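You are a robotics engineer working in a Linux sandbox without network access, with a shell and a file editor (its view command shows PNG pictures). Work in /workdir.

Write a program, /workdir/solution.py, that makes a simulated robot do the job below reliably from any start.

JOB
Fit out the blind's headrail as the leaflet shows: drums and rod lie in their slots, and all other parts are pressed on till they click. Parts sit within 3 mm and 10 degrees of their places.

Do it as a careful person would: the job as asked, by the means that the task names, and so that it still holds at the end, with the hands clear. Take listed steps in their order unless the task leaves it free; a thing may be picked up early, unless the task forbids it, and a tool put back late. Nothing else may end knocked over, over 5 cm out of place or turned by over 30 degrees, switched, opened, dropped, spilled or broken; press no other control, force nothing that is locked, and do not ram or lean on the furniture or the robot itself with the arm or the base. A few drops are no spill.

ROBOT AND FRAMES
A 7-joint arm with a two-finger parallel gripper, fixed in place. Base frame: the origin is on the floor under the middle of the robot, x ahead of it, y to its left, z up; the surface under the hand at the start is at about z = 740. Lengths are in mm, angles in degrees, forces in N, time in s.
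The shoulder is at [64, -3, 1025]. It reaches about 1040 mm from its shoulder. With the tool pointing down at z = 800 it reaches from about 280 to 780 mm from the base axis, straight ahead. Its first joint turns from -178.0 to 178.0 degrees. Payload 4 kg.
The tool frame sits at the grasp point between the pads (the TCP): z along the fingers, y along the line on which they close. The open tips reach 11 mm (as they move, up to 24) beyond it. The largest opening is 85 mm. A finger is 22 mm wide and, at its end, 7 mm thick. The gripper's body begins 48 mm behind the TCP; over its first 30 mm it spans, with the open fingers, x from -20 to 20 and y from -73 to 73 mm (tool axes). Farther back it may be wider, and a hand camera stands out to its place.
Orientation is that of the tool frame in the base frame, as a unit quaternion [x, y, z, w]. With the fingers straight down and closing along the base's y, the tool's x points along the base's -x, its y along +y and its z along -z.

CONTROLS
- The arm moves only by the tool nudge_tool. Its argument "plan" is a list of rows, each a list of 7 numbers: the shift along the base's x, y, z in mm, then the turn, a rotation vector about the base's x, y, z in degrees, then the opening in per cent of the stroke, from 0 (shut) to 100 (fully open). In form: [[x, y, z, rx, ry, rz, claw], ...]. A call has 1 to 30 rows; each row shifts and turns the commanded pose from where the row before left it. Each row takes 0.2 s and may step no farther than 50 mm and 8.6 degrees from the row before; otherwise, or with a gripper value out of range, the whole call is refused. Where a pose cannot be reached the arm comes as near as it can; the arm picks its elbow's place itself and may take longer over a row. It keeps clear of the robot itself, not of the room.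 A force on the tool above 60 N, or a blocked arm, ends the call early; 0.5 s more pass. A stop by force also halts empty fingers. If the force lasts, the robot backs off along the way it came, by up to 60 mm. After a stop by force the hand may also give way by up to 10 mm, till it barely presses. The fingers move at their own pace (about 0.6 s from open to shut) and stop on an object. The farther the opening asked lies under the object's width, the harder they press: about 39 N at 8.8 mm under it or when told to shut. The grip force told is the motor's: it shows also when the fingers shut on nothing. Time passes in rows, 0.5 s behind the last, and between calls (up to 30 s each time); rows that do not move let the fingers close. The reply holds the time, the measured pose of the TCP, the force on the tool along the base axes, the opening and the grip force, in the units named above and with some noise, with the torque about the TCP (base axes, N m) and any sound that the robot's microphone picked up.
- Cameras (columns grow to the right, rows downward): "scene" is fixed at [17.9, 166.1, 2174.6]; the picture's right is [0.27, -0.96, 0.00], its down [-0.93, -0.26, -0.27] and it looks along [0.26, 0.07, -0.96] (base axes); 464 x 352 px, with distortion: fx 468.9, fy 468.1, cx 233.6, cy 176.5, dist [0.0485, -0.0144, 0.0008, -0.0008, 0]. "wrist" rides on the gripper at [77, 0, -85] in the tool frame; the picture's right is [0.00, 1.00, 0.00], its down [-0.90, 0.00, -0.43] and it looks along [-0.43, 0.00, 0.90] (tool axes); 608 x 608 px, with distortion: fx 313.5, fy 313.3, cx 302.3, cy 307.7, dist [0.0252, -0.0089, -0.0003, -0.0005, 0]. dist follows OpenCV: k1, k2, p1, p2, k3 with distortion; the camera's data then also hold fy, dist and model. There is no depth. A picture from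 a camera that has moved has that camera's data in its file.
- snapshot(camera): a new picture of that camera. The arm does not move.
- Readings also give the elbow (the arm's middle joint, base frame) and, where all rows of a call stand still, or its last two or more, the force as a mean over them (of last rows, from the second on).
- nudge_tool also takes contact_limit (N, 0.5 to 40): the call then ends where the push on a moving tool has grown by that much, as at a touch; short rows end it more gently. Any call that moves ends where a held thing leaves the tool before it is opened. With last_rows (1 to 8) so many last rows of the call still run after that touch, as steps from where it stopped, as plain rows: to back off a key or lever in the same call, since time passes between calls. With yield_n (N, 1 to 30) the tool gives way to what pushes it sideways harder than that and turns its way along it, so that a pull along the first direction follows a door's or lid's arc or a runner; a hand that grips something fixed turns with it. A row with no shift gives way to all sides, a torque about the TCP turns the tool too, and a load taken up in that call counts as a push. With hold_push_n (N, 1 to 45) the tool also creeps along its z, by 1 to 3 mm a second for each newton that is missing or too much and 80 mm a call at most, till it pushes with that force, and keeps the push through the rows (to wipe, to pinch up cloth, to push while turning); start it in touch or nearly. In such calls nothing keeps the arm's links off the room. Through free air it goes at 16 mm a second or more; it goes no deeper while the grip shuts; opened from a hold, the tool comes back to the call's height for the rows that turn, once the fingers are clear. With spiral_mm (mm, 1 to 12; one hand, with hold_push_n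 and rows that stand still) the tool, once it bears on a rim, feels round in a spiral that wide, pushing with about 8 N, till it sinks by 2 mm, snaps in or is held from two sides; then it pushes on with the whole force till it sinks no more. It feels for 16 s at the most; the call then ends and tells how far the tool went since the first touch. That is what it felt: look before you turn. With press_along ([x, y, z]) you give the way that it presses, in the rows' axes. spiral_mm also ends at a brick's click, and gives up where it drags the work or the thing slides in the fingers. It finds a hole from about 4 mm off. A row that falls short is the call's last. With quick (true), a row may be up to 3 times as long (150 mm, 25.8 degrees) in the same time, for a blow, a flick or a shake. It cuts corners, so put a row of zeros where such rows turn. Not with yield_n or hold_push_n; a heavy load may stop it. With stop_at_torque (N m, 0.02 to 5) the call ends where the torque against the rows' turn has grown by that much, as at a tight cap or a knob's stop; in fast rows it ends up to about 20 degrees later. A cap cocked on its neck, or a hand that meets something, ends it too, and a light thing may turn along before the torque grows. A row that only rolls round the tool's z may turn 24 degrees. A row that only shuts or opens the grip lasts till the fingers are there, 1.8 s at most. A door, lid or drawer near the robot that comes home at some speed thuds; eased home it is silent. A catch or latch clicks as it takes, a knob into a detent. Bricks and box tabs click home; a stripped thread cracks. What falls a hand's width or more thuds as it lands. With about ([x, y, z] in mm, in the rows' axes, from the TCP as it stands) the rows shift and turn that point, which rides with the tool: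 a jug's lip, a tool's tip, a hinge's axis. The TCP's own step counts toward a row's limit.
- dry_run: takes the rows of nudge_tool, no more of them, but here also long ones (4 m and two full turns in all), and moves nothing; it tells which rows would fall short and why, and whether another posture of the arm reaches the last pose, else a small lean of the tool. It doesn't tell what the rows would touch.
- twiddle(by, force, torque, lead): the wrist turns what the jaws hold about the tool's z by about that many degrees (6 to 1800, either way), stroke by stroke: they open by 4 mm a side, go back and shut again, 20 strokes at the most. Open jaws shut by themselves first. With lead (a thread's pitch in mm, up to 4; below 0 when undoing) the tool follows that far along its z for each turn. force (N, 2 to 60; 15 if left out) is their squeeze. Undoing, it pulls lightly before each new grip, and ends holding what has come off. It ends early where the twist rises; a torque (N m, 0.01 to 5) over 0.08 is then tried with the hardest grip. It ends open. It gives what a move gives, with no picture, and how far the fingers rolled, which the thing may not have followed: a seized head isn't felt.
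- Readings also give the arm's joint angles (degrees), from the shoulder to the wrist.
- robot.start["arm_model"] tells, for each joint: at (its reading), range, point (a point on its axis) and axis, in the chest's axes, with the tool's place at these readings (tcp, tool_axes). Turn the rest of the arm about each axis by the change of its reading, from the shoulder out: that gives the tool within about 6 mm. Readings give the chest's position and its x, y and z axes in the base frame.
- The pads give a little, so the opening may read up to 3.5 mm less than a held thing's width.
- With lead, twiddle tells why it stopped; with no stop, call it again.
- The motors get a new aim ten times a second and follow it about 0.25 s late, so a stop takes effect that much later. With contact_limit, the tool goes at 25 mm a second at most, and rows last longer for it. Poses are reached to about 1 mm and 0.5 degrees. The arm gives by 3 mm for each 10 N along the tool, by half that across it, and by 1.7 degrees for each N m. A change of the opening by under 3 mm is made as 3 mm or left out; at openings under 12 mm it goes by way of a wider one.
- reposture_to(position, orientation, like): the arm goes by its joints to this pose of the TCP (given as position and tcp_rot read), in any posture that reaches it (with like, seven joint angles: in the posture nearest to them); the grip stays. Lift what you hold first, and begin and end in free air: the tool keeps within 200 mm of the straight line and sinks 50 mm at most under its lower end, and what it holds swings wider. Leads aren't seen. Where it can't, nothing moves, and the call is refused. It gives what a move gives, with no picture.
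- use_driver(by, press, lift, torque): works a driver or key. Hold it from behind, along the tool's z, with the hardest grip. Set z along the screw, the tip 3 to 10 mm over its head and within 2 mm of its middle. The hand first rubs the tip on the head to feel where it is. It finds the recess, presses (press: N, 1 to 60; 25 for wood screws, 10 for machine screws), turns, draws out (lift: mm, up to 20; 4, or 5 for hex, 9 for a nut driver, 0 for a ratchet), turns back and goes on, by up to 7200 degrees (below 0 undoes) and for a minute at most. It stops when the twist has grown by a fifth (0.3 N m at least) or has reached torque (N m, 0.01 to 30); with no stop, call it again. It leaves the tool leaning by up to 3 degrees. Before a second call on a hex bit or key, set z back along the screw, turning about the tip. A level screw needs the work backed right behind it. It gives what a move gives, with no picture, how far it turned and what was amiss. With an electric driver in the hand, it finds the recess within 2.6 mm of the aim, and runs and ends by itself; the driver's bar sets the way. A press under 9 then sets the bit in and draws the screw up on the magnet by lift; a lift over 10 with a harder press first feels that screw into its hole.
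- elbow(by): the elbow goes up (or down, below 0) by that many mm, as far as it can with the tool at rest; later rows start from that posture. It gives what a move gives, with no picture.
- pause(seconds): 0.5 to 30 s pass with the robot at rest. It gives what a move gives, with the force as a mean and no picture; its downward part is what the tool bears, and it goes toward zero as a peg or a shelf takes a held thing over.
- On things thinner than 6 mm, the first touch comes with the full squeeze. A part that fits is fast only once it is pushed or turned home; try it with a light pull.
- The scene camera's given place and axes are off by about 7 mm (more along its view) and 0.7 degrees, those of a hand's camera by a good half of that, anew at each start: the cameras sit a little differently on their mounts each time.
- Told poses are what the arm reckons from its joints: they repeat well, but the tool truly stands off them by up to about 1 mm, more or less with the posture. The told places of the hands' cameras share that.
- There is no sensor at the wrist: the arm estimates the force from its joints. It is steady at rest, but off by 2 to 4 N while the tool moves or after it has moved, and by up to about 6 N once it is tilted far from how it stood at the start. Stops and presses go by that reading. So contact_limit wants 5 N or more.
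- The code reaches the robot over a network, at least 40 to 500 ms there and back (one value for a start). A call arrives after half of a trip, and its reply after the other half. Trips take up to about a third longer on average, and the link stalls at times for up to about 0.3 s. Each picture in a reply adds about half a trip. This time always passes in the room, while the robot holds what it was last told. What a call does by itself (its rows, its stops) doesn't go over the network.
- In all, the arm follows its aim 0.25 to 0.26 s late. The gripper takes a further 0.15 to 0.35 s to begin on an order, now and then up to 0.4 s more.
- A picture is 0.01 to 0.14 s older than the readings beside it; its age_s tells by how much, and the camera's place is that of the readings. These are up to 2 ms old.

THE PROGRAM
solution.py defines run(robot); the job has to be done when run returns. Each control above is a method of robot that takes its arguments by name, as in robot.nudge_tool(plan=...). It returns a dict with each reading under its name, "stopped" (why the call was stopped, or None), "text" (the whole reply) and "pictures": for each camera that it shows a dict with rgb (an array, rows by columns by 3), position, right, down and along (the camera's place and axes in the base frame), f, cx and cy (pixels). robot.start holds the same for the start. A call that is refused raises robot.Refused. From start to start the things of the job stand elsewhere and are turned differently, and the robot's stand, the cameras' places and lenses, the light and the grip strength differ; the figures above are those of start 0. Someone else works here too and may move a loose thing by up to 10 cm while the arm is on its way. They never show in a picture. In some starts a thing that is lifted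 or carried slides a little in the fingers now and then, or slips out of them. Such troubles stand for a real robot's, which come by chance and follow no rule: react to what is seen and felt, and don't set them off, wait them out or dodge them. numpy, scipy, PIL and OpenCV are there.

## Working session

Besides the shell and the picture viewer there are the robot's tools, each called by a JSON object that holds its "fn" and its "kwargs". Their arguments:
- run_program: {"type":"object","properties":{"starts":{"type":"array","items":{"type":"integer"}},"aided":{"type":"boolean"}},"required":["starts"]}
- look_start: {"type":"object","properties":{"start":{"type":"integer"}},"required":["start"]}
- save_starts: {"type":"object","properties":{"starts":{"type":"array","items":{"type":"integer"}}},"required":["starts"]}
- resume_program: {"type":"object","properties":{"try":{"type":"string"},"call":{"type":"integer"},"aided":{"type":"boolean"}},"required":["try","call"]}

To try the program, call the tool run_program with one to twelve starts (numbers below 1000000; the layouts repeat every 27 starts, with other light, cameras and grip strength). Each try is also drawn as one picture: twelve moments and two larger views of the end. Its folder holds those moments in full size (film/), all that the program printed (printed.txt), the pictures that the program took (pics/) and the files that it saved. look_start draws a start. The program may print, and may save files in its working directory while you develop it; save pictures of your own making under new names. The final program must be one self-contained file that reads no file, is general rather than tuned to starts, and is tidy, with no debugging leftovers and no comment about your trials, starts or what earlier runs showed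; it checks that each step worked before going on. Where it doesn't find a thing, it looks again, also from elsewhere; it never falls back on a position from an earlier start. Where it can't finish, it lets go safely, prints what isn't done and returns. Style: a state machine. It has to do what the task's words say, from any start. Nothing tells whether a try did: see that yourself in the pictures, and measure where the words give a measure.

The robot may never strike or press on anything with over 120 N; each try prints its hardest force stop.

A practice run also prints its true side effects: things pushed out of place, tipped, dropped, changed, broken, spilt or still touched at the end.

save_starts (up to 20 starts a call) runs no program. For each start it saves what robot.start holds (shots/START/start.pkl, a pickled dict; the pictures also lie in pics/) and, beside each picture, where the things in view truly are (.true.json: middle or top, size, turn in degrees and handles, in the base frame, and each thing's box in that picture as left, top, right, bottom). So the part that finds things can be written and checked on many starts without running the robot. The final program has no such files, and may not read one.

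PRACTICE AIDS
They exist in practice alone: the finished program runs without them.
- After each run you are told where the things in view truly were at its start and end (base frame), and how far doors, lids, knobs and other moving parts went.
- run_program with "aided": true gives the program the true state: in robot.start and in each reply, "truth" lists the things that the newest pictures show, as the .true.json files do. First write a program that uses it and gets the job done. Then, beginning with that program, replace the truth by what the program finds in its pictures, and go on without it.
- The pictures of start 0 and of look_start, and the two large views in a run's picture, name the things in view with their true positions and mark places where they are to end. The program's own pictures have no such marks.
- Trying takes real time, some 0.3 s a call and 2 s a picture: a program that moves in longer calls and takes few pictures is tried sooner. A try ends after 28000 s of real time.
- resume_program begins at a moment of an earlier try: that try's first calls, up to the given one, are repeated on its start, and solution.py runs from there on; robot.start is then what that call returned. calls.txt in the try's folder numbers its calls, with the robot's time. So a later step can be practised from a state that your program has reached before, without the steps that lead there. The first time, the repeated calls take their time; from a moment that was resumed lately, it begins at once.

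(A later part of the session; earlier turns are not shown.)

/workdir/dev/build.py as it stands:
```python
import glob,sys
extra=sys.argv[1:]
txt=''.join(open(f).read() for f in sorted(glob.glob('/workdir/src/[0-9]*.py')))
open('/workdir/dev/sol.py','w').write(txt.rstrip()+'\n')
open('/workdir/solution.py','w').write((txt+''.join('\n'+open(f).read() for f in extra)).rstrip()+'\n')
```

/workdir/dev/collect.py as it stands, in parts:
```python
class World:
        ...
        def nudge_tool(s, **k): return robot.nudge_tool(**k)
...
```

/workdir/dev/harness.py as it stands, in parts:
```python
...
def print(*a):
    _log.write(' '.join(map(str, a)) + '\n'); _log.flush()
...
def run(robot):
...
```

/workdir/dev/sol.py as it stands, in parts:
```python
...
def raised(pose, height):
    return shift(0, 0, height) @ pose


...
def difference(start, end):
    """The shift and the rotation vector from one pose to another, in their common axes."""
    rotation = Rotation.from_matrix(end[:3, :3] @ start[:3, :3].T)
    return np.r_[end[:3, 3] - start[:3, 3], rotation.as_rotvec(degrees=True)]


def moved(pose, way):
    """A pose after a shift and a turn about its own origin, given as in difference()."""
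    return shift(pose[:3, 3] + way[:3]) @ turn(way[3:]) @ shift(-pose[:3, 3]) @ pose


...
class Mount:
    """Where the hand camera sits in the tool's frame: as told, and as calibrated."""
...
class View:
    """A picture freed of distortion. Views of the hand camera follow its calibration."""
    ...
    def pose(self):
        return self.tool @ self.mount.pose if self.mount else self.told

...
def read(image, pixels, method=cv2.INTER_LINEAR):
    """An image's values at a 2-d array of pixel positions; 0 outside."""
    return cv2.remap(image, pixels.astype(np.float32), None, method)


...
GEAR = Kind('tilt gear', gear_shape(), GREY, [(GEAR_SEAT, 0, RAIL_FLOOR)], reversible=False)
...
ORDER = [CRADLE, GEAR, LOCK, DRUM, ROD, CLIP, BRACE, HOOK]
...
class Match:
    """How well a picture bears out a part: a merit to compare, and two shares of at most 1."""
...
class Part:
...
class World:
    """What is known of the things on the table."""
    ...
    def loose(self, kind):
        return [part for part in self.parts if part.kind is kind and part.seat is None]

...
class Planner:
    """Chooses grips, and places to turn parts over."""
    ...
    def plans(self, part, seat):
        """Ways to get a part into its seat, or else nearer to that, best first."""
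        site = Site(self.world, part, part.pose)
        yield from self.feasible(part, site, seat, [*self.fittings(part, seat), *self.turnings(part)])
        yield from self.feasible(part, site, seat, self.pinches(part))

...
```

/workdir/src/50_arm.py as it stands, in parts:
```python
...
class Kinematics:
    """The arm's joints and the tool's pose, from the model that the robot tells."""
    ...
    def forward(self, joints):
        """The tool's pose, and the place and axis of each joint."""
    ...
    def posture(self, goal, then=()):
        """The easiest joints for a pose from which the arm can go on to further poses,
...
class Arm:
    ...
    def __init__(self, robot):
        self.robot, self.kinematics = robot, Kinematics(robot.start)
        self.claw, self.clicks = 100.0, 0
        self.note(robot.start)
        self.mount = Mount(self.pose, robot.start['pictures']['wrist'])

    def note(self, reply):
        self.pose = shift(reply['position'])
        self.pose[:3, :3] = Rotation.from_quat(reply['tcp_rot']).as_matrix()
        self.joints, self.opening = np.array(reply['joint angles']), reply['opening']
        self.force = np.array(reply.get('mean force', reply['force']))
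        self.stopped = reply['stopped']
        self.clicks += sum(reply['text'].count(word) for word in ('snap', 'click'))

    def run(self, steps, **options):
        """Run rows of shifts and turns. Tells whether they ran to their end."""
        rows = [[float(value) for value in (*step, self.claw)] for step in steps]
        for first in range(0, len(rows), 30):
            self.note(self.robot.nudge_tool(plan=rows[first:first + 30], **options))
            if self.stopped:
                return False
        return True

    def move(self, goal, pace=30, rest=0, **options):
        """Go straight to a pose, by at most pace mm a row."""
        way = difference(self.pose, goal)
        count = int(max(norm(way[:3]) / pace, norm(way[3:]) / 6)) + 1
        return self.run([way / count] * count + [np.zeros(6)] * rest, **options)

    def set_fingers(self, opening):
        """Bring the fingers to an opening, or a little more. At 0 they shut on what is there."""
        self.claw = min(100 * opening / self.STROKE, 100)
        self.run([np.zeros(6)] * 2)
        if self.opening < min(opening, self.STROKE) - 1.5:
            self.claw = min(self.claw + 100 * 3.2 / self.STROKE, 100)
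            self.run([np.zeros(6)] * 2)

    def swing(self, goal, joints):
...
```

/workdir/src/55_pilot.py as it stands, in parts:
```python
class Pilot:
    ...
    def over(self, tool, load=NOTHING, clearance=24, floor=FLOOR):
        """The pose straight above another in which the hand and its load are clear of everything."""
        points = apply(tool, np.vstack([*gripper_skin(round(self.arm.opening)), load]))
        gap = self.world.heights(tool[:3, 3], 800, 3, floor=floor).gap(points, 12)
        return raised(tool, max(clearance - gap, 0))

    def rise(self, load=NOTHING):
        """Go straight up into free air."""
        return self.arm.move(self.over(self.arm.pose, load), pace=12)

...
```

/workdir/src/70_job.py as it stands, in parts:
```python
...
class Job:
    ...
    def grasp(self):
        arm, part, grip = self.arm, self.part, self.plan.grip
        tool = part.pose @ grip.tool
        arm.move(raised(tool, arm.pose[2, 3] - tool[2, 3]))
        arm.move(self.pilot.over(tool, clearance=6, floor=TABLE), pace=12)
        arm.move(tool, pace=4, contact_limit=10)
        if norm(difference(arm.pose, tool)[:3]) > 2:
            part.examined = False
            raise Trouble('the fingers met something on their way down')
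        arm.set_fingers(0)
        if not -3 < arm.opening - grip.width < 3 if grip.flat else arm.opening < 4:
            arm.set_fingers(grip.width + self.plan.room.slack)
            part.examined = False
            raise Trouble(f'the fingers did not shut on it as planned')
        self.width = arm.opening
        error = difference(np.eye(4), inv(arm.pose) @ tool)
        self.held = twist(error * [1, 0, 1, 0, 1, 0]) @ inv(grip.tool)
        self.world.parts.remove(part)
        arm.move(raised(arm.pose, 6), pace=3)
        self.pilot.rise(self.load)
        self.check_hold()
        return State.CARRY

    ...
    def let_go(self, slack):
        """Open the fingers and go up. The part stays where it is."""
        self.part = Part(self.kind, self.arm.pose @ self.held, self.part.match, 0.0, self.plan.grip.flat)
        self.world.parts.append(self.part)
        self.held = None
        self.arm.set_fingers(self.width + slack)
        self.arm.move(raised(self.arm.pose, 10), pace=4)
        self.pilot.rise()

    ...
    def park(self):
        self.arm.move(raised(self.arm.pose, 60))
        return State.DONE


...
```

{"fn": "run_program", "kwargs": {"starts": [0], "aided": true}}

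```text
start 0: the program ran to its end; ended at 84 s after 64 calls; force stops 0; side effects: none; picture: runs/011_start0/film.png
truly, at the start (base frame, mm): ladder drum middle [387.0, 103.0, 753.0], turned -54.0 degrees; ladder drum middle [517.0, 130.0, 753.0], turned -147.0 degrees; ladder drum middle [738.0, 304.0, 753.0], turned 81.0 degrees; tilt rod middle [553.0, 369.0, 759.0], turned -45.0 degrees; drum cradle middle [280.0, 409.0, 755.0], turned -34.0 degrees; drum cradle middle [147.0, 392.0, 755.0], turned -155.0 degrees; drum cradle middle [444.0, 547.0, 755.0], turned -136.0 degrees; tilt gear middle [159.0, 664.0, 755.0], turned 150.0 degrees; cord lock middle [777.0, 169.0, 756.0], turned 140.0 degrees; drum clip middle [200.0, 563.0, 752.0], turned -122.0 degrees; drum clip middle [213.0, 468.0, 752.0], turned 74.0 degrees; drum clip middle [340.0, 616.0, 752.0], turned -71.0 degrees; end brace middle [501.0, 9.0, 747.0], turned -5.0 degrees; end brace middle [362.0, 287.0, 747.0], turned 64.0 degrees; valance hook middle [579.0, 80.0, 750.0], turned 173.0 degrees; valance hook middle [701.0, 15.0, 750.0], turned 161.0 degrees
truly, at the end (base frame, mm): ladder drum middle [387.0, 103.0, 753.0], turned -54.0 degrees; ladder drum middle [517.0, 130.0, 753.0], turned -147.0 degrees; ladder drum middle [738.0, 304.0, 753.0], turned 81.0 degrees; tilt rod middle [553.0, 369.0, 759.0], turned -45.0 degrees; drum cradle middle [280.0, 409.0, 755.0], turned -34.0 degrees; drum cradle middle [147.0, 392.0, 755.0], turned -155.0 degrees; drum cradle middle [444.0, 547.0, 755.0], turned -136.0 degrees; tilt gear middle [159.0, 664.0, 755.0], turned 150.0 degrees; cord lock middle [777.0, 169.0, 756.0], turned 140.0 degrees; drum clip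 middle [200.0, 563.0, 752.0], turned -122.0 degrees; drum clip middle [213.0, 468.0, 752.0], turned 74.0 degrees; drum clip middle [340.0, 616.0, 752.0], turned -71.0 degrees; end brace middle [501.0, 9.0, 747.0], turned -5.0 degrees; end brace middle [362.0, 287.0, 747.0], turned 64.0 degrees; valance hook middle [579.0, 80.0, 750.0], turned 173.0 degrees; valance hook middle [701.0, 15.0, 750.0], turned 161.0 degrees
```

```bash
cd /workdir; cat runs/011_start0/log.txt | tr -s ' ' | sed 's/\[0. 0. 0. 0. 0. 0.\] 1/ ./'
```

```text
 . 0 [0. 0.1 0.6 0. 0. 0.23]
 . 0 [0. 0. 0.5 0. 0.11 0.23]
 . 0 [0. 0.1 0.6 0. 0.11 0.23]
[ 0. 0. -30. 0. 0. 0.] 10 0 [ 0.1 0.3 -0.5 0. 0.11 0.23]
 . 2 [0.2 0.4 0. 0. 0. 0.23]
 . 2 [ 0.2 0.3 -0.1 0. 0.11 0.23]
 . 2 [ 0.2 0.3 -0.1 0. 0.11 0.23]
[1. 0. 0. 0. 0. 0.] 1 0 [0. 0.4 0. 0. 0.11 0.23]
 . 2 [-0.1 0.4 0. 0. 0. 0.23]
 . 2 [0. 0.4 0. 0. 0. 0.23]
 . 2 [-0.1 0.4 0. 0. 0. 0.23]
[0. 1. 0. 0. 0. 0.] 1 0 [-0.1 -0.6 0. 0. 0.11 0.23]
 . 2 [-0.1 -0.6 0. 0. 0. 0.23]
 . 2 [-0.1 -0.6 0. 0. 0. 0.23]
 . 2 [-0.1 -0.6 0. 0. 0.11 0.23]
[-1. -1. 0. 0. 0. 0.] 1 0 [0.1 0.2 0. 0. 0. 0.23]
 . 2 [0.2 0.2 0. 0. 0.11 0.23]
 . 2 [0.2 0.2 0. 0. 0. 0.23]
 . 2 [0.2 0.2 0. 0. 0. 0.23]
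[0. 0. 0. 0. 0. 0.5] 1 0 [0.1 0.3 0.1 0. 0. 0.19]
 . 2 [0.2 0.2 0. 0. 0. 0.19]
 . 2 [0.2 0.2 0. 0. 0. 0.19]
 . 2 [0.2 0.2 0. 0. 0. 0.19]
[ 0. 0. -15. 0. 0. 0.] 10 0 [-0.2 0.3 0.4 -0. 0.11 0.19]
 . 2 [0. 0.3 0.7 0. 0. 0.19]
 . 2 [-0.1 0.3 0.6 -0. 0.11 0.19]
 . 2 [0. 0.3 0.6 0. 0. 0.19]
[ 0. 40. 30. 0. 0. 0.] 2 0 [ 0. -0.2 0.7 -0.11 -0. 0.19]
 . 2 [ 0.1 0.2 0.6 -0. 0.11 0.19]
 . 2 [ 0.1 0.2 0.7 -0. 0.11 0.19]
 . 2 [ 0.1 0.2 0.6 -0. 0.11 0.19]
 . 0 [0.1 0.2 0.1 0. 0. 0.23]
 . 0 [0.1 0.2 0. 0. 0. 0.23]
 . 0 [0.1 0.2 0. 0. 0. 0.23]
[ 0. 0. -30. 0. 0. 0.] 10 0 [ 0.2 -0.1 -0.3 0. 0. 0.23]
 . 2 [ 0.2 -0.1 -0.1 0. 0. 0.23]
 . 2 [ 0.1 -0.1 -0.2 0. 0. 0.23]
 . 2 [ 0.1 -0.1 -0.1 0. 0. 0.23]
[1. 0. 0. 0. 0. 0.] 1 0 [ 0.1 0.2 -0.4 0. 0. 0.23]
 . 2 [ 0.1 0.1 -0.3 0. 0. 0.23]
 . 2 [ 0.1 0.1 -0.3 0. 0. 0.23]
 . 2 [ 0.1 0.1 -0.3 0. 0. 0.23]
[0. 1. 0. 0. 0. 0.] 1 0 [-0.3 0.1 -0.1 0. 0. 0.23]
 . 2 [-0.4 0. -0.1 0. 0. 0.23]
 . 2 [-0.4 0. -0.1 0. 0. 0.23]
 . 2 [-0.4 0. -0.1 0. 0. 0.23]
[-1. -1. 0. 0. 0. 0.] 1 0 [ 0.1 -0.2 -0.4 0. 0. 0.23]
 . 2 [ 0.1 -0.1 -0.4 0. 0. 0.23]
 . 2 [ 0.1 -0.1 -0.4 0. 0. 0.23]
 . 2 [ 0.1 -0.1 -0.4 0. 0. 0.23]
[0. 0. 0. 0. 0. 0.5] 1 0 [ 0.1 -0.1 -0.4 0. 0. -0.27]
 . 2 [ 0.1 -0.1 -0.4 0. 0. -0.27]
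 . 2 [ 0.1 -0.1 -0.4 0. 0. -0.27]
 . 2 [ 0.1 -0.1 -0.4 0. 0. -0.27]
[ 0. 0. -15. 0. 0. 0.] 10 0 [-0.1 -0.1 -0.2 0. 0. -0.27]
 . 2 [-0.1 -0.1 0.1 0. 0. -0.27]
 . 2 [-0.1 -0.1 0. 0. 0. -0.27]
 . 2 [-0.1 -0.1 0. 0. 0. -0.27]
[ 0. 40. 30. 0. 0. 0.] 2 0 [ 0.4 0.2 0.8 -0.11 -0.12 -0.27]
 . 2 [ 0.1 0.3 -0.3 0. 0. -0.27]
 . 2 [ 0.2 0.2 -0.1 0. 0. -0.27]
 . 2 [ 0.2 0.2 -0.2 0. 0. -0.27]
```

```bash
cd /workdir; python3 - <<'E'
s=open('src/50_arm.py').read()
i=s.index("    def run(self, steps");j=s.index("    def set_fingers(")
s=s[:i]+'''    def run(self, steps, **options):
        """Run rows of shifts and turns. Tells whether they ran to their end."""
        for first in range(0, len(steps), 30):
            rows = [[float(value) for value in (*step, self.claw)] for step in steps[first:first + 30]]
            self.note(self.robot.nudge_tool(plan=rows, **options))
            for step in steps[first:first + 30]:
                self.aim = moved(self.aim, np.asarray(step, float))
            if self.stopped:
                self.aim = self.pose
                return False
        return True

    def move(self, goal, pace=30, rest=0, **options):
        """Go straight to a pose, by at most pace mm a row."""
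        way = difference(self.aim, goal)
        count = int(max(norm(way[:3]) / pace, norm(way[3:]) / 6)) + 1
        return self.run([way / count] * count + [np.zeros(6)] * rest, **options)

    def step(self, height, **options):
        """Go straight up, or down."""
        return self.move(raised(self.aim, height), **options)

'''+s[j:]
s=s.replace('''        self.note(robot.start)
''','''        self.note(robot.start)
        self.aim = self.pose        # the commanded pose, from which the rows count
''')
s=s.replace('''            return False
        return norm(difference(self.pose, goal)) < 6
''','''            return False
        arrived = norm(difference(self.pose, goal)) < 6
        self.aim = goal if arrived and not self.stopped else self.pose
        return arrived
''')
open('src/50_arm.py','w').write(s)
s=open('src/70_job.py').read()
s=s.replace("arm.move(raised(arm.pose, 6), pace=3)","arm.step(6, pace=3)").replace("self.arm.move(raised(self.arm.pose, 10), pace=4)","self.arm.step(10, pace=4)").replace("self.arm.move(raised(self.arm.pose, 60))","self.arm.step(60)")
open('src/70_job.py','w').write(s)
s=open('src/55_pilot.py').read()
s=s.replace("self.over(self.arm.pose, load), pace=12","self.over(self.arm.aim, load), pace=12")
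open('src/55_pilot.py','w').write(s)
E
cat > dev/rec.py <<'E'
from util import *
KINDS={k.name:k for k in ORDER}
def load(d):
    d=d if '/' in d else sorted(glob.glob(f'/workdir/runs/{d}*'))[0]
    return pickle.load(open(d+'/rec.pkl','rb'))
def at(R,i):
    r=R['rec'][i];m=Mount.__new__(Mount);m.told=R['told'];m.pose=r['mount']
    v=View(dict(r['pic'],rgb=cv2.imdecode(r['pic']['rgb'],1)),m,r['opening']);w=World();w.rail,w.leaflet,w.wood=r['rail'],r['leaflet'],r['wood']
    w.parts=[Part(KINDS[n],p,Match(0,1,1),.5,True,s) for n,p,s in r['parts']];return r,v,w
def crop(im,u,h,k=1): 
    c=cv2.getRectSubPix(np.ascontiguousarray(im),(2*h,2*h),tuple(map(float,u)));return cv2.resize(c,None,fx=k,fy=k,interpolation=cv2.INTER_CUBIC) if k!=1 else c
E
cat > dev/t18.py <<'E'
from rec import *
R=load('010');r,v,w=at(R,22);K=Kinematics(R['start']);w.footings=[p.middle for p in w.parts]
part=w.loose(GEAR)[0];plan=next(Planner(w,K).plans(part,GEAR.seats[0]))
a,b=part.pose@plan.grip.tool,plan.target@plan.grip.tool
ja,jb=K.posture(raised(a,75),[a])[0],K.posture(raised(b,75),[b])[0];print(ja,jb,b[:3,3],b[:3,2]);print(K.limits.T)
for t in np.linspace(0,1,9): T,P,_=K.forward(ja+t*(jb-ja));print(T[:3,3],T[:3,2],P[5])
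E
python3 dev/build.py dev/harness.py; python3 dev/t18.py
```

```text
[ 70.28  56.75   0.    58.75 -27.88  62.87 -87.37] [ 71.69  51.93   0.   132.36 -89.69 -64.95  -4.73] [419.42 196.81 764.73] [ 0.85 -0.31 -0.42]
[[-175. -126. -175.    2. -175. -117. -175.]
 [ 175.  126.  175.  145.  175.  117.  175.]]
[159.6  663.58 839.8 ] [-0.37  0.21 -0.91] [ 273.47  598.85 1120.22]
[162.94 687.19 812.4 ] [-0.32  0.36 -0.87] [ 263.    575.14 1083.  ]
[186.28 692.19 784.73] [-0.21  0.47 -0.86] [ 250.72  545.81 1049.7 ]
[226.72 671.63 756.52] [-0.03  0.52 -0.86] [ 236.91  511.47 1021.16]
[277.63 620.54 731.91] [ 0.18  0.48 -0.86] [221.86 472.83 998.11]
[330.26 538.52 719.04] [ 0.4   0.35 -0.85] [205.89 430.71 981.15]
[375.75 431.47 727.89] [ 0.6   0.15 -0.78] [189.33 385.99 970.73]
[406.91 311.83 766.95] [ 0.76 -0.09 -0.65] [172.54 339.64 967.17]
[419.42 196.81 839.73] [ 0.85 -0.31 -0.42] [155.85 292.65 970.64]
```

```bash
cd /workdir; ls; wc -l src/*.py dev/*.py; cat src/00_head.py src/10_shapes.py
```

```text
dev
pics
runs
shots
solution.py
src
start0
tmp
    96 src/00_head.py
   238 src/10_shapes.py
   221 src/20_view.py
   104 src/30_scene.py
   264 src/40_parts.py
    43 src/45_heights.py
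   112 src/47_world.py
   150 src/50_arm.py
    97 src/55_pilot.py
   243 src/60_planner.py
   325 src/70_job.py
     5 dev/build.py
    45 dev/collect.py
    78 dev/fit0.py
    47 dev/fit1.py
    50 dev/fit2.py
    29 dev/fit3.py
    60 dev/harness.py
    30 dev/lab.py
    11 dev/rec.py
    15 dev/settle.py
  1893 dev/sol.py
    13 dev/t1.py
    22 dev/t10.py
    14 dev/t11.py
    11 dev/t12.py
    10 dev/t13.py
    30 dev/t14.py
    10 dev/t15.py
     8 dev/t16.py
    20 dev/t17.py
     6 dev/t18.py
    17 dev/t2.py
    11 dev/t3.py
    24 dev/t4.py
    35 dev/t5.py
    34 dev/t6.py
    15 dev/t7.py
    13 dev/t8.py
     6 dev/t9.py
    31 dev/util.py
  4486 total
"""Fit out a blind's headrail.

The program finds the rail, calibrates the hand camera on the rail and the finger pads, and
surveys the table. It then fits the parts in the leaflet's order: each is stood upright if it
lies otherwise, taken from above, lined up with its seat by sight, put in and checked.

Lengths are in mm, angles in degrees, and poses are 4 x 4 matrices in the base frame.
The rail's frame has its origin on the table under the rail's middle, x from the TILT end to
the LOCK end and y to the back. A part's frame has the same axes when it sits in the rail, and
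its origin in the middle of its underside.
"""
import collections
import enum
import functools
import itertools
from dataclasses import dataclass

import cv2
import numpy as np
from numpy.linalg import inv, norm
from scipy.spatial import ConvexHull
from scipy.spatial.transform import Rotation

TABLE = 740.0
X, Y, Z = np.eye(3)


class Trouble(Exception):
    """A step did not work out."""


# ------------------------------------------------------------------------------------ geometry

def unit(v):
    v = np.asarray(v, float)
    return v / norm(v, axis=-1, keepdims=True)


def shift(*offset):
    pose = np.eye(4)
    pose[:3, 3] = np.hstack(offset)
    return pose


def turn(vector):
    """The pose that turns by a rotation vector."""
    pose = np.eye(4)
    pose[:3, :3] = cv2.Rodrigues(np.radians(np.asarray(vector, float)))[0]
    return pose


def frame(origin, z, x):
    """The pose with this z axis and an x axis as near as possible to the given one."""
    z = unit(z)
    x = unit(x - z * np.dot(x, z))
    pose = shift(origin)
    pose[:3, :3] = np.c_[x, np.cross(z, x), z]
    return pose


def apply(pose, points):
    return np.asarray(points, float) @ pose[:3, :3].T + pose[:3, 3]


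def raised(pose, height):
    return shift(0, 0, height) @ pose


def twist(step):
    """The pose for a shift and a rotation vector, given as six numbers."""
    return shift(step[:3]) @ turn(step[3:])


def difference(start, end):
    """The shift and the rotation vector from one pose to another, in their common axes."""
    rotation = Rotation.from_matrix(end[:3, :3] @ start[:3, :3].T)
    return np.r_[end[:3, 3] - start[:3, 3], rotation.as_rotvec(degrees=True)]


def moved(pose, way):
    """A pose after a shift and a turn about its own origin, given as in difference()."""
    return shift(pose[:3, 3] + way[:3]) @ turn(way[3:]) @ shift(-pose[:3, 3]) @ pose


def angle_between(a, b):
    return np.degrees(np.arccos(np.clip(np.dot(unit(a), unit(b)), -1, 1)))


def span(low, high, step):
    """Evenly spaced values from low to high, at most a step apart."""
    return np.linspace(low, high, int(np.ceil((high - low) / step - 1e-9)) + 1)


def grid(*axes):
    return np.stack(np.meshgrid(*axes, indexing='ij'), -1).reshape(-1, len(axes))


# -------------------------------------------------------------------------------------- shapes

def prism(profile, low, high, axis=0):
    """A convex profile drawn out along an axis, as its two rings of corners."""
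    profile = np.array(profile, float)
    return np.array([np.insert(profile, axis, end, axis=1) for end in (low, high)])


def box(x0, x1, y0, y1, z0, z1):
    return prism([(y0, z0), (y1, z0), (y1, z1), (y0, z1)], x0, x1)


def ring(radius, a=0.0, b=0.0, sides=8):
    """A regular polygon whose sides lie at this distance from the point (a, b)."""
    angles = (np.arange(sides) + 0.5) * 2 * np.pi / sides
    return np.c_[np.cos(angles), np.sin(angles)] * radius / np.cos(np.pi / sides) + [a, b]


def mirrored(pieces, axis):
    return list(pieces) + [piece * (1 - 2 * np.eye(3)[axis]) for piece in pieces]


def sides_of(loop):
    return list(zip(loop, np.roll(loop, -1, axis=0)))


class Shape:
    """A union of convex prisms. Marks are painted outlines; trim has another colour."""

    def __init__(self, pieces, step=1.5, marks=(), trim=()):
        self.body, self.trim, self.marks, self.step = pieces, list(trim), marks, step
        self.pieces = self.body + self.trim
        self.corners = np.vstack([piece.reshape(-1, 3) for piece in self.pieces])
        self.centre = (self.corners.min(0) + self.corners.max(0)) / 2
        self.radius = norm(self.corners - self.centre, axis=1).max()

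    def planes(self):
        return [np.unique(ConvexHull(piece.reshape(-1, 3)).equations.round(5), axis=0)
                for piece in self.pieces]

    def sample(self, segments):
        points, ways = [np.empty((0, 3))], [np.empty((0, 3))]
        for a, b in segments:
            length = norm(b - a)
            if length > 1.5:
                count = max(1, int(length / self.step))
                points.append(a + np.outer((np.arange(count) + 0.5) / count, b - a))
                ways.append(np.tile((b - a) / length, (count, 1)))
        return np.vstack(points), np.vstack(ways)

    def edges(self):
        """Points along the creases and marks, and the edges' directions there."""
        points, ways = self.sample([segment for a, b in self.pieces
                                    for segment in sides_of(a) + sides_of(b) + list(zip(a, b))])
        u = unit(np.cross(ways, [0.3, 0.5, 0.81]))
        v = np.cross(ways, u)
        filled = np.mean([self.contains(points + 0.2 * (np.cos(a) * u + np.sin(a) * v))
                          for a in np.arange(24) * np.pi / 12 + 0.01], axis=0)
        crease = (abs(filled - 0.5) > 0.07) & (filled < 0.9)
        painted, along = self.sample([side for mark in self.marks for side in sides_of(mark)])
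        return np.vstack([points[crease], painted]), np.vstack([ways[crease], along])

    def skin(self, step):
        """Points all over the pieces' faces, about a step apart."""
        points = []
        for a, b in self.pieces:
            middle = a.mean(0)
            rims = [np.vstack([np.linspace(p, q, int(norm(q - p) / step) + 2)[:-1] for p, q in
                               sides_of(middle + (a - middle) * scale)])
                    for scale in 1 - np.arange(0, 1, step / norm(a - middle, axis=1).max())]
            way = b[0] - a[0]
            points += [rims[0] + way * t for t in span(0, 1, step / norm(way))]
            points += [rim + way * t for rim in rims[1:] for t in (0, 1)]
        return np.vstack(points)

    def surface(self):
        """Points spread evenly over the outside, and the outward normals there."""
        points, normals = [], []
        for piece, planes in zip(self.pieces, self.planes):
            for plane in planes:
                face = frame(-plane[:3] * plane[3], plane[:3], np.array([0.99, 0.1, 0.1]))
                flat = apply(inv(face), piece.reshape(-1, 3))
                spots = apply(face, grid(*[np.arange(flat[:, k].min() + 0.5, flat[:, k].max(), self.step)
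                                           for k in (0, 1)], [0]))
                spots = spots[(spots @ planes[:, :3].T + planes[:, 3]).max(1, initial=-1) < 0.01]
                spots = spots[~self.contains(spots + 0.1 * plane[:3])]
                points.append(spots)
                normals.append(np.tile(plane[:3], (len(spots), 1)))
        return np.vstack(points), np.vstack(normals)

    def daylight(self):
        """Directions all round, and how much light each point of the surface gets from each."""
        points, normals = self.surface
        ways = unit(np.array([w for w in grid(*[(-1, -0.4, 0.4, 1)] * 3) if abs(w).max() == 1]))
        return ways, np.array([np.maximum(normals @ way, 0) * ~self.hides(points, 1e4 * way) for way in ways])

    def contains(self, points):
        return np.any([(points @ p[:, :3].T + p[:, 3]).max(1) < 0 for p in self.planes], axis=0)

    def hides(self, points, eye):
        """Which points the shape hides from an eye, all in the shape's frame."""
        length = norm(eye - points, axis=1)
        ways = (eye - points) / length[:, None]
        hidden = np.zeros(len(points), bool)
        near = norm(np.cross(self.centre - points, ways), axis=1) < self.radius
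        points, ways, length = points[near], ways[near], length[near]
        for planes in self.planes if near.any() else ():
            rate = planes[:, :3] @ ways.T
            rate[abs(rate) < 1e-9] = 1e-9
            reach = -(planes[:, :3] @ points.T + planes[:, 3:] + 0.02) / rate
            enter = np.where(rate < 0, reach, 0).max(0)
            hidden[near] |= enter + 0.02 < np.where(rate > 0, reach, length).min(0)
        return hidden


def cradle_shape():
    horn = prism([(8.2, 14.2), (24.4, 14.2), (24.4, 30), (9.6, 30), (8.2, 28.6)], 13.5, 17)
    wall = [box(13.5, 17, -24.4, 24.4, 3.2, 14.2)] + mirrored([horn], 1)
    return Shape([box(-17, 17, -24.4, 24.4, 0, 3.2)] + mirrored(wall, 0))


def gear_shape():
    foot = [(-23.2, 0), (23.2, 0), (24.4, 1.2), (24.4, 18.5), (-24.4, 18.5), (-24.4, 1.2)]
    cheek = [(3.45, 18.5), (24.4, 18.5), (24.4, 45.8), (5.25, 45.8), (3.45, 44)]
    return Shape([prism(foot, -15, 15), box(-15, -10.5, -3.45, 3.45, 18.5, 44)]
                 + mirrored([prism(cheek, -15, 15)], 1))


def lock_shape():
    return Shape([box(-16, 16, -24.3, 24.3, 0, 30)]
                 + mirrored([box(-16, 16, 12.8, 24.3, 30, 45.6)], 1),
                 trim=mirrored([prism(ring(4, 8, 38), -12.8, 12.8, 1)], 0))


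def drum_shape():
    def slotted(r, low, high):
        flat = max(r * np.tan(np.pi / 8), 3.6)
        half = np.add([(3.5, -r), (flat, -r), (r, -flat), (r, flat), (flat, r), (3.5, r)], (0, 13.5))
        return mirrored([prism(half, low, high)], 1) + [box(low, high, -3.5, 3.5, 13.5 - r, 10.35)]
    return Shape(slotted(13.5, -12.5, 12.5) + mirrored(slotted(7.6, 12.5, 19), 0))


def clip_shape():
    leg = [(15.75, 0), (16.85, 0), (16.85, 18), (13.95, 18), (13.95, 1.8)]
    return Shape([box(-12, 12, -16.85, 16.85, 18, 20.8), box(-12, 12, -5.9, 5.9, 20.8, 32.5)]
                 + mirrored([prism(leg, -12, 12)], 1))


def brace_shape():
    plate = [(-23.6, 0), (23.6, 0), (24.8, 1.2), (24.8, 47.5), (-24.8, 47.5), (-24.8, 1.2)]
    return Shape([prism(plate, -7, 7)])


def hook_shape():
    leg = [(2.95, 0), (4.9, 0), (4.9, 17.85), (1.75, 17.85), (1.75, 1.2)]
    return Shape([box(-10, 10, -4.9, 4.9, 17.85, 29.6), box(-10, 10, -18, -4.9, 0, 3),
                  box(-10, 10, -18, -15, 3, 10.6)] + mirrored([prism(leg, -10, 10)], 1))


RAIL_END, RAIL_INSIDE, RAIL_OUTSIDE, RAIL_FLOOR, RAIL_TOP = 280, 25.8, 28.4, 18, 56.8
DRUM_SEATS, GEAR_SEAT, LOCK_SEAT = (-155, 0, 155), -222, 223.5
BRACE_SEATS, HOOK_SEATS = (-269, 269), (-195, -50, 195)
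ROD_STORE = (0, 107, 16)        # where the rod lies when it is on its rests


def rail_shape():
    """The rail with its ribs and labels, in its holders."""
    pieces = [box(-RAIL_END, RAIL_END, -RAIL_OUTSIDE, RAIL_OUTSIDE, 15, RAIL_FLOOR)]
    pieces += mirrored([box(-RAIL_END, RAIL_END, RAIL_INSIDE, RAIL_OUTSIDE, RAIL_FLOOR, RAIL_TOP)], 1)
    holder = [box(105, 155, -65, 65, 0, 15)] + mirrored([box(105, 155, RAIL_OUTSIDE, 40, 15, 26)], 1)
    pieces += mirrored(holder, 0)
    labels = []
    for seats, half, label in ((DRUM_SEATS, 17, 17), ((GEAR_SEAT,), 15, 15),
                               ((LOCK_SEAT,), 16, 15.5), (BRACE_SEATS, 7, None)):
        for x in seats:
            rib = box(half + 0.4, half + 3, -12, 12, RAIL_FLOOR, RAIL_FLOOR + 7)
            pieces += [piece + X * x for piece in mirrored([rib], 0)]
            if label:
                labels.append(np.array([(x + side * label, RAIL_INSIDE - 0.1, z) for side, z
                                        in ((-1, 41), (1, 41), (1, 53.8), (-1, 53.8))]))
    rib = box(11.4, 13.2, -RAIL_OUTSIDE - 2.5, -RAIL_OUTSIDE, 38, RAIL_TOP)
    pieces += [piece + X * x for x in HOOK_SEATS for piece in mirrored([rib], 0)]
    return Shape(pieces, 3.5, labels)


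RAIL = rail_shape()
RESTS = Shape(mirrored([box(142, 158, 90, 130, 0, 16)], 0) + [box(-142, 142, 118, 130, 0, 8)], 3.5)
LEAFLET = Shape([prism([(0, 0), (150, 263), (300, 0)], -211, 211)], 8)
LEAFLET_SPACE = Shape([prism([(-12, 0), (138, 275), (310, 275), (310, 0)], -222, 222)])


# ------------------------------------------------------------------------------------- gripper

def tip_depth(opening):
    """How far the finger tips stand beyond the TCP."""
    return np.sqrt(57.5 ** 2 - (opening / 2 - 5.7) ** 2) - 33.6


def pad_pieces(opening):
    tip = tip_depth(opening)
    face = np.add([(-11, -37.4), (11, -37.4), (11, -3.4), (8, 0), (-8, 0), (-11, -3.4)], (0, tip))
    return mirrored([prism(face, opening / 2, opening / 2 + 6.8, 1)], 1)


def finger_pieces(opening):
    at = (opening / 2, tip_depth(opening))
    back = np.add([(6.8, -7), (12.5, -13), (14, -21), (6.8, -21)], at)
    knuckle = np.add([(6.8, -20), (14, -20), (30, -46), (6.8, -46)], at)
    return pad_pieces(opening) + mirrored([prism(back, -8, 8), prism(knuckle, -11, 11)], 1)


def link_pieces(opening):
    y, tip = opening / 2, tip_depth(opening)
    inner = [(y + 1, tip - 38), (y + 14, tip - 38), (y + 14, tip - 48), (22, -84), (4, -80)]
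    outer = [(y + 14, tip - 38), (y + 32, tip - 46), (63 + y / 5, -58 - y / 2), (62 + y / 5, -94), (22, -94)]
    return mirrored([prism(inner, -20, 20), prism(outer, -15, 15)], 1) + [prism(ring(38), -140, -62, 2)]


WRIST_AND_CAMERAS = Shape([prism(ring(48), -360, -140, 2), box(38, 102, -25, 25, -125, -70),
                           box(40, 95, -50, 50, -190, -135)])


@functools.lru_cache(maxsize=None)
def gripper_shape(opening):
    """The gripper in the tool's frame."""
    return Shape(finger_pieces(opening) + link_pieces(opening) + WRIST_AND_CAMERAS.pieces[:1])


@functools.lru_cache(maxsize=None)
def gripper_skin(opening):
    """Points on the fingers, and points on the rest of the hand."""
    return (Shape(finger_pieces(opening)).skin(3),
            np.vstack([Shape(link_pieces(opening)).skin(6), WRIST_AND_CAMERAS.skin(14)]))
```

```bash
cd /workdir; cat src/50_arm.py src/55_pilot.py
```

```text
# ----------------------------------------------------------------------------------------- arm

class Kinematics:
    """The arm's joints and the tool's pose, from the model that the robot tells."""

    def __init__(self, start):
        model = start['arm_model']
        chest = np.eye(4)
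        chest[:3] = np.c_[np.transpose(start['chest axes']), start['chest position']]
        self.zero, self.limits = np.array(model['at']), np.array(model['range'])
        self.points = apply(chest, model['point'])
        self.axes = unit(model['axis']) @ chest[:3, :3].T
        axes = np.array(model['tool_axes'])
        self.tool = chest @ frame(model['tcp'], axes[2], axes[0])
        self.shoulder = self.points[1]
        self.wrist = apply(inv(self.tool), self.points[5])

    def forward(self, joints):
        """The tool's pose, and the place and axis of each joint."""
        rotation, offset, points, axes = np.eye(3), np.zeros(3), [], []
        for axis, point, angle in zip(self.axes, self.points, np.radians(joints - self.zero)):
            points.append(rotation @ point + offset)
            axes.append(rotation @ axis)
            rotation = rotation @ cv2.Rodrigues(axis * angle)[0]
            offset = points[-1] - rotation @ point
        pose = np.eye(4)
        pose[:3] = np.c_[rotation, offset]
        return pose @ self.tool, np.array(points), np.array(axes)

    def solve(self, goal, joints):
        """The joints near these that reach a pose with the upper arm's roll kept, or None."""
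        joints, free = np.array(joints, float), [0, 1, 3, 4, 5, 6]
        for _ in range(30):
            pose, points, axes = self.forward(joints)
            error = np.r_[(goal - pose)[:3, 3] / 300,
                          cv2.Rodrigues(goal[:3, :3] @ pose[:3, :3].T)[0].ravel()]
            if norm(error) < 1e-3:
                return (joints + 180) % 360 - 180
            rates = np.c_[np.cross(axes, pose[:3, 3] - points) / 300, axes][free].T
            step = rates.T @ np.linalg.solve(rates @ rates.T + 1e-3 * np.eye(6), error)
            joints[free] += np.degrees(step * min(1, 0.8 / abs(step).max()))
        return None

    def strain(self, joints):
        """How awkward a posture is: near a limit, stretched out, or with a straight wrist."""
        if joints is None:
            return np.inf
        room = np.minimum(joints - self.limits[:, 0], self.limits[:, 1] - joints)
        if room.min() < 4 or joints[3] < 12:
            return np.inf
        return (np.maximum(20 - room, 0).sum() + max(35 - joints[3], 0)
                + max(20 - abs(joints[5]), 0) + 0.2 * abs(joints[2])) / 20

    def within_reach(self, goal):
        wrist = apply(goal, self.wrist) - self.shoulder
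        return norm(wrist) < 730 and norm(wrist[:2]) > 260

    def posture(self, goal, then=()):
        """The easiest joints for a pose from which the arm can go on to further poses,
        and their strain."""
        best = None, np.inf
        if all(self.within_reach(pose) for pose in (goal, *then)):
            wrist = apply(goal, self.wrist) - self.points[0]
            heading = np.degrees(np.arctan2(wrist[1], wrist[0])) * self.axes[0, 2]
            for roll in (0, 25, -25, 50, -50):
                joints = self.solve(goal, [heading, 35, roll, 85, 0, 60, 0])
                if joints is None:
                    continue
                flipped = (joints * [1, 1, 1, 1, 1, -1, 1] + [0, 0, 0, 0, 180, 0, 180] + 180) % 360 - 180
                for joints in (joints, self.solve(goal, flipped)):
                    if self.strain(joints) < best[1]:
                        strain = max(self.strain(j) for j in (joints, *(self.solve(p, joints) for p in then)))
                        best = min(best, (joints, strain), key=lambda option: option[1])
                if best[1] < 0.3 + 0.01 * abs(roll):
                    break
        return best


class Arm:
    """The robot's controls, and what its last reply told."""

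    STROKE = 85.2

    def __init__(self, robot):
        self.robot, self.kinematics = robot, Kinematics(robot.start)
        self.claw, self.clicks = 100.0, 0
        self.note(robot.start)
        self.aim = self.pose        # the commanded pose, from which the rows count
        self.mount = Mount(self.pose, robot.start['pictures']['wrist'])

    def note(self, reply):
        self.pose = shift(reply['position'])
        self.pose[:3, :3] = Rotation.from_quat(reply['tcp_rot']).as_matrix()
        self.joints, self.opening = np.array(reply['joint angles']), reply['opening']
        self.force = np.array(reply.get('mean force', reply['force']))
        self.stopped = reply['stopped']
        self.clicks += sum(reply['text'].count(word) for word in ('snap', 'click'))

    def run(self, steps, **options):
        """Run rows of shifts and turns. Tells whether they ran to their end."""
        for first in range(0, len(steps), 30):
            rows = [[float(value) for value in (*step, self.claw)] for step in steps[first:first + 30]]
            self.note(self.robot.nudge_tool(plan=rows, **options))
            for step in steps[first:first + 30]:
                self.aim = moved(self.aim, np.asarray(step, float))
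            if self.stopped:
                self.aim = self.pose
                return False
        return True

    def move(self, goal, pace=30, rest=0, **options):
        """Go straight to a pose, by at most pace mm a row."""
        way = difference(self.aim, goal)
        count = int(max(norm(way[:3]) / pace, norm(way[3:]) / 6)) + 1
        return self.run([way / count] * count + [np.zeros(6)] * rest, **options)

    def step(self, height, **options):
        """Go straight up, or down."""
        return self.move(raised(self.aim, height), **options)

    def set_fingers(self, opening):
        """Bring the fingers to an opening, or a little more. At 0 they shut on what is there."""
        self.claw = min(100 * opening / self.STROKE, 100)
        self.run([np.zeros(6)] * 2)
        if self.opening < min(opening, self.STROKE) - 1.5:
            self.claw = min(self.claw + 100 * 3.2 / self.STROKE, 100)
            self.run([np.zeros(6)] * 2)

    def swing(self, goal, joints):
        """Go to a pose by the joints. Tells whether the arm got there."""
        try:
            self.note(self.robot.reposture_to(
                position=goal[:3, 3].tolist(), like=joints.tolist(),
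                orientation=Rotation.from_matrix(goal[:3, :3]).as_quat().tolist()))
        except self.robot.Refused:
            return False
        arrived = norm(difference(self.pose, goal)) < 6
        self.aim = goal if arrived and not self.stopped else self.pose
        return arrived

    def look(self):
        """A new view from the hand. Its camera also tells the tool's pose more finely."""
        view = View(self.robot.snapshot(camera='wrist')['pictures']['wrist'], self.mount, self.opening)
        self.pose = view.tool
        return view

    def overlook(self):
        return View(self.robot.snapshot(camera='scene')['pictures']['scene'])


class Pilot:
    """Takes the hand, and what it holds, through free air."""

    FLOOR = TABLE + 50          # a part that has been moved unseen could stand this high
    NOTHING = np.empty((0, 3))

    def __init__(self, arm, world):
        self.arm, self.world, self.kinematics = arm, world, arm.kinematics

    def clear(self, heights, joints, load, pose=None):
        """Whether the forearm, the hand and its load keep off everything in a posture."""
        tool, points, _ = self.kinematics.forward(joints)
        hand = np.vstack([*gripper_skin(round(self.arm.opening)), load])
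        forearm = np.linspace(points[3], points[5], 8)[:, None] + grid(*[(-45, 0, 45)] * 2, [-55])
        return heights.gap(np.vstack([apply(tool if pose is None else pose, hand), *forearm]), 8) > 12

    def legs(self, heights, start, end, load):
        """The postures at which a clear way by the joints is cut into nearly straight legs."""
        path = np.linspace(start, end, int(abs(end - start).max() / 3) + 2)
        if not all(self.clear(heights, joints, load) for joints in path[1:]):
            return None
        places = np.array([self.kinematics.forward(joints)[0][:3, 3] for joints in path])
        stops, first = [], 0
        for last in range(2, len(path)):
            bow = places[first:last + 1] - np.linspace(places[first], places[last], last - first + 1)
            if norm(bow, axis=1).max() > 90 or bow[:, 2].min() < -25:
                first = last - 1
                stops.append(path[first])
        return stops + [end]

    def route(self, heights, end, load):
        """The postures on a clear way, for which the shoulder draws the hand up if need be."""
        start, lift = self.arm.joints, np.array([0, -1, 0, 0, 0, 0.5, 0])
        if not self.clear(heights, end, load):
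            return None
        for first, last in ((0, 0), (8, 0), (0, 8), (8, 8), (18, 18), (30, 30), (45, 45)):
            corners = [start] + [start + first * lift] * (first > 0) + [end + last * lift] * (last > 0) + [end]
            stops = []
            for a, b in zip(corners, corners[1:]):
                within = (abs(b) < self.kinematics.limits[:, 1]).all()
                legs = self.legs(heights, a, b, load) if within else None
                if legs is None:
                    break
                stops += legs
            else:
                return stops
        return None

    def direct(self, heights, goal, then, load):
        """Whether a pose is near enough to go straight to it in the arm's present posture."""
        start, way = self.arm.joints, difference(self.arm.pose, goal)
        if norm(way[:3]) > 120 or norm(way[3:]) > 25:
            return False
        postures = [self.kinematics.solve(pose, start) for pose in (goal, *then)]
        return max(map(self.kinematics.strain, postures)) < 1.2 and all(
            self.clear(heights, start + share * (postures[0] - start), load, moved(self.arm.pose, share * way))
            for share in (0.25, 0.5, 0.75, 1))

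    def travel(self, goal, then=(), load=NOTHING):
        """Go to a pose, in a posture that also reaches the poses to follow. Tells if it got there."""
        arm, heights = self.arm, self.world.heights(np.zeros(3), 2400, 4, floor=self.FLOOR)
        if self.direct(heights, goal, then, load):
            return arm.move(goal) and norm(difference(arm.pose, goal)) < 6
        joints, _ = self.kinematics.posture(goal, then)
        stops = self.route(heights, joints, load) if joints is not None else None
        return stops is not None and all(
            arm.swing(goal if stop is joints else self.kinematics.forward(stop)[0], stop) for stop in stops)

    def over(self, tool, load=NOTHING, clearance=24, floor=FLOOR):
        """The pose straight above another in which the hand and its load are clear of everything."""
        points = apply(tool, np.vstack([*gripper_skin(round(self.arm.opening)), load]))
        gap = self.world.heights(tool[:3, 3], 800, 3, floor=floor).gap(points, 12)
        return raised(tool, max(clearance - gap, 0))

    def rise(self, load=NOTHING):
        """Go straight up into free air."""
        return self.arm.move(self.over(self.arm.aim, load), pace=12)

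    def viewpoints(self, target, distance, turns=(0, 40, -40, 90, -90), leans=(0, 15, 30, 45)):
        """Tool poses from which the hand camera has a target clear of the fingers, easiest first."""
        outward = unit((target - self.kinematics.shoulder) * [1, 1, 0])
        eye = self.arm.mount.pose[:3, 3]
        for lean, yaw in sorted(itertools.product(leans, turns), key=lambda o: o[0] + turns.index(o[1]) * 4):
            pose = turn(np.cross(outward, Z) * lean) @ turn(Z * yaw) @ frame(np.zeros(3), -Z, outward)
            pose = shift(target - apply(pose, eye + distance * unit([-0.14, 0, 1]))) @ pose
            if self.kinematics.posture(pose)[1] < 1.5:
                yield pose

    def look_at(self, target, distance, **ways):
        """A view of a target from about this far, or from farther where that is blocked."""
        for farther in (0, 60, 140):
            for pose in self.viewpoints(target, distance + farther, **ways):
                if self.travel(pose):
                    return self.arm.look()
        return None
```

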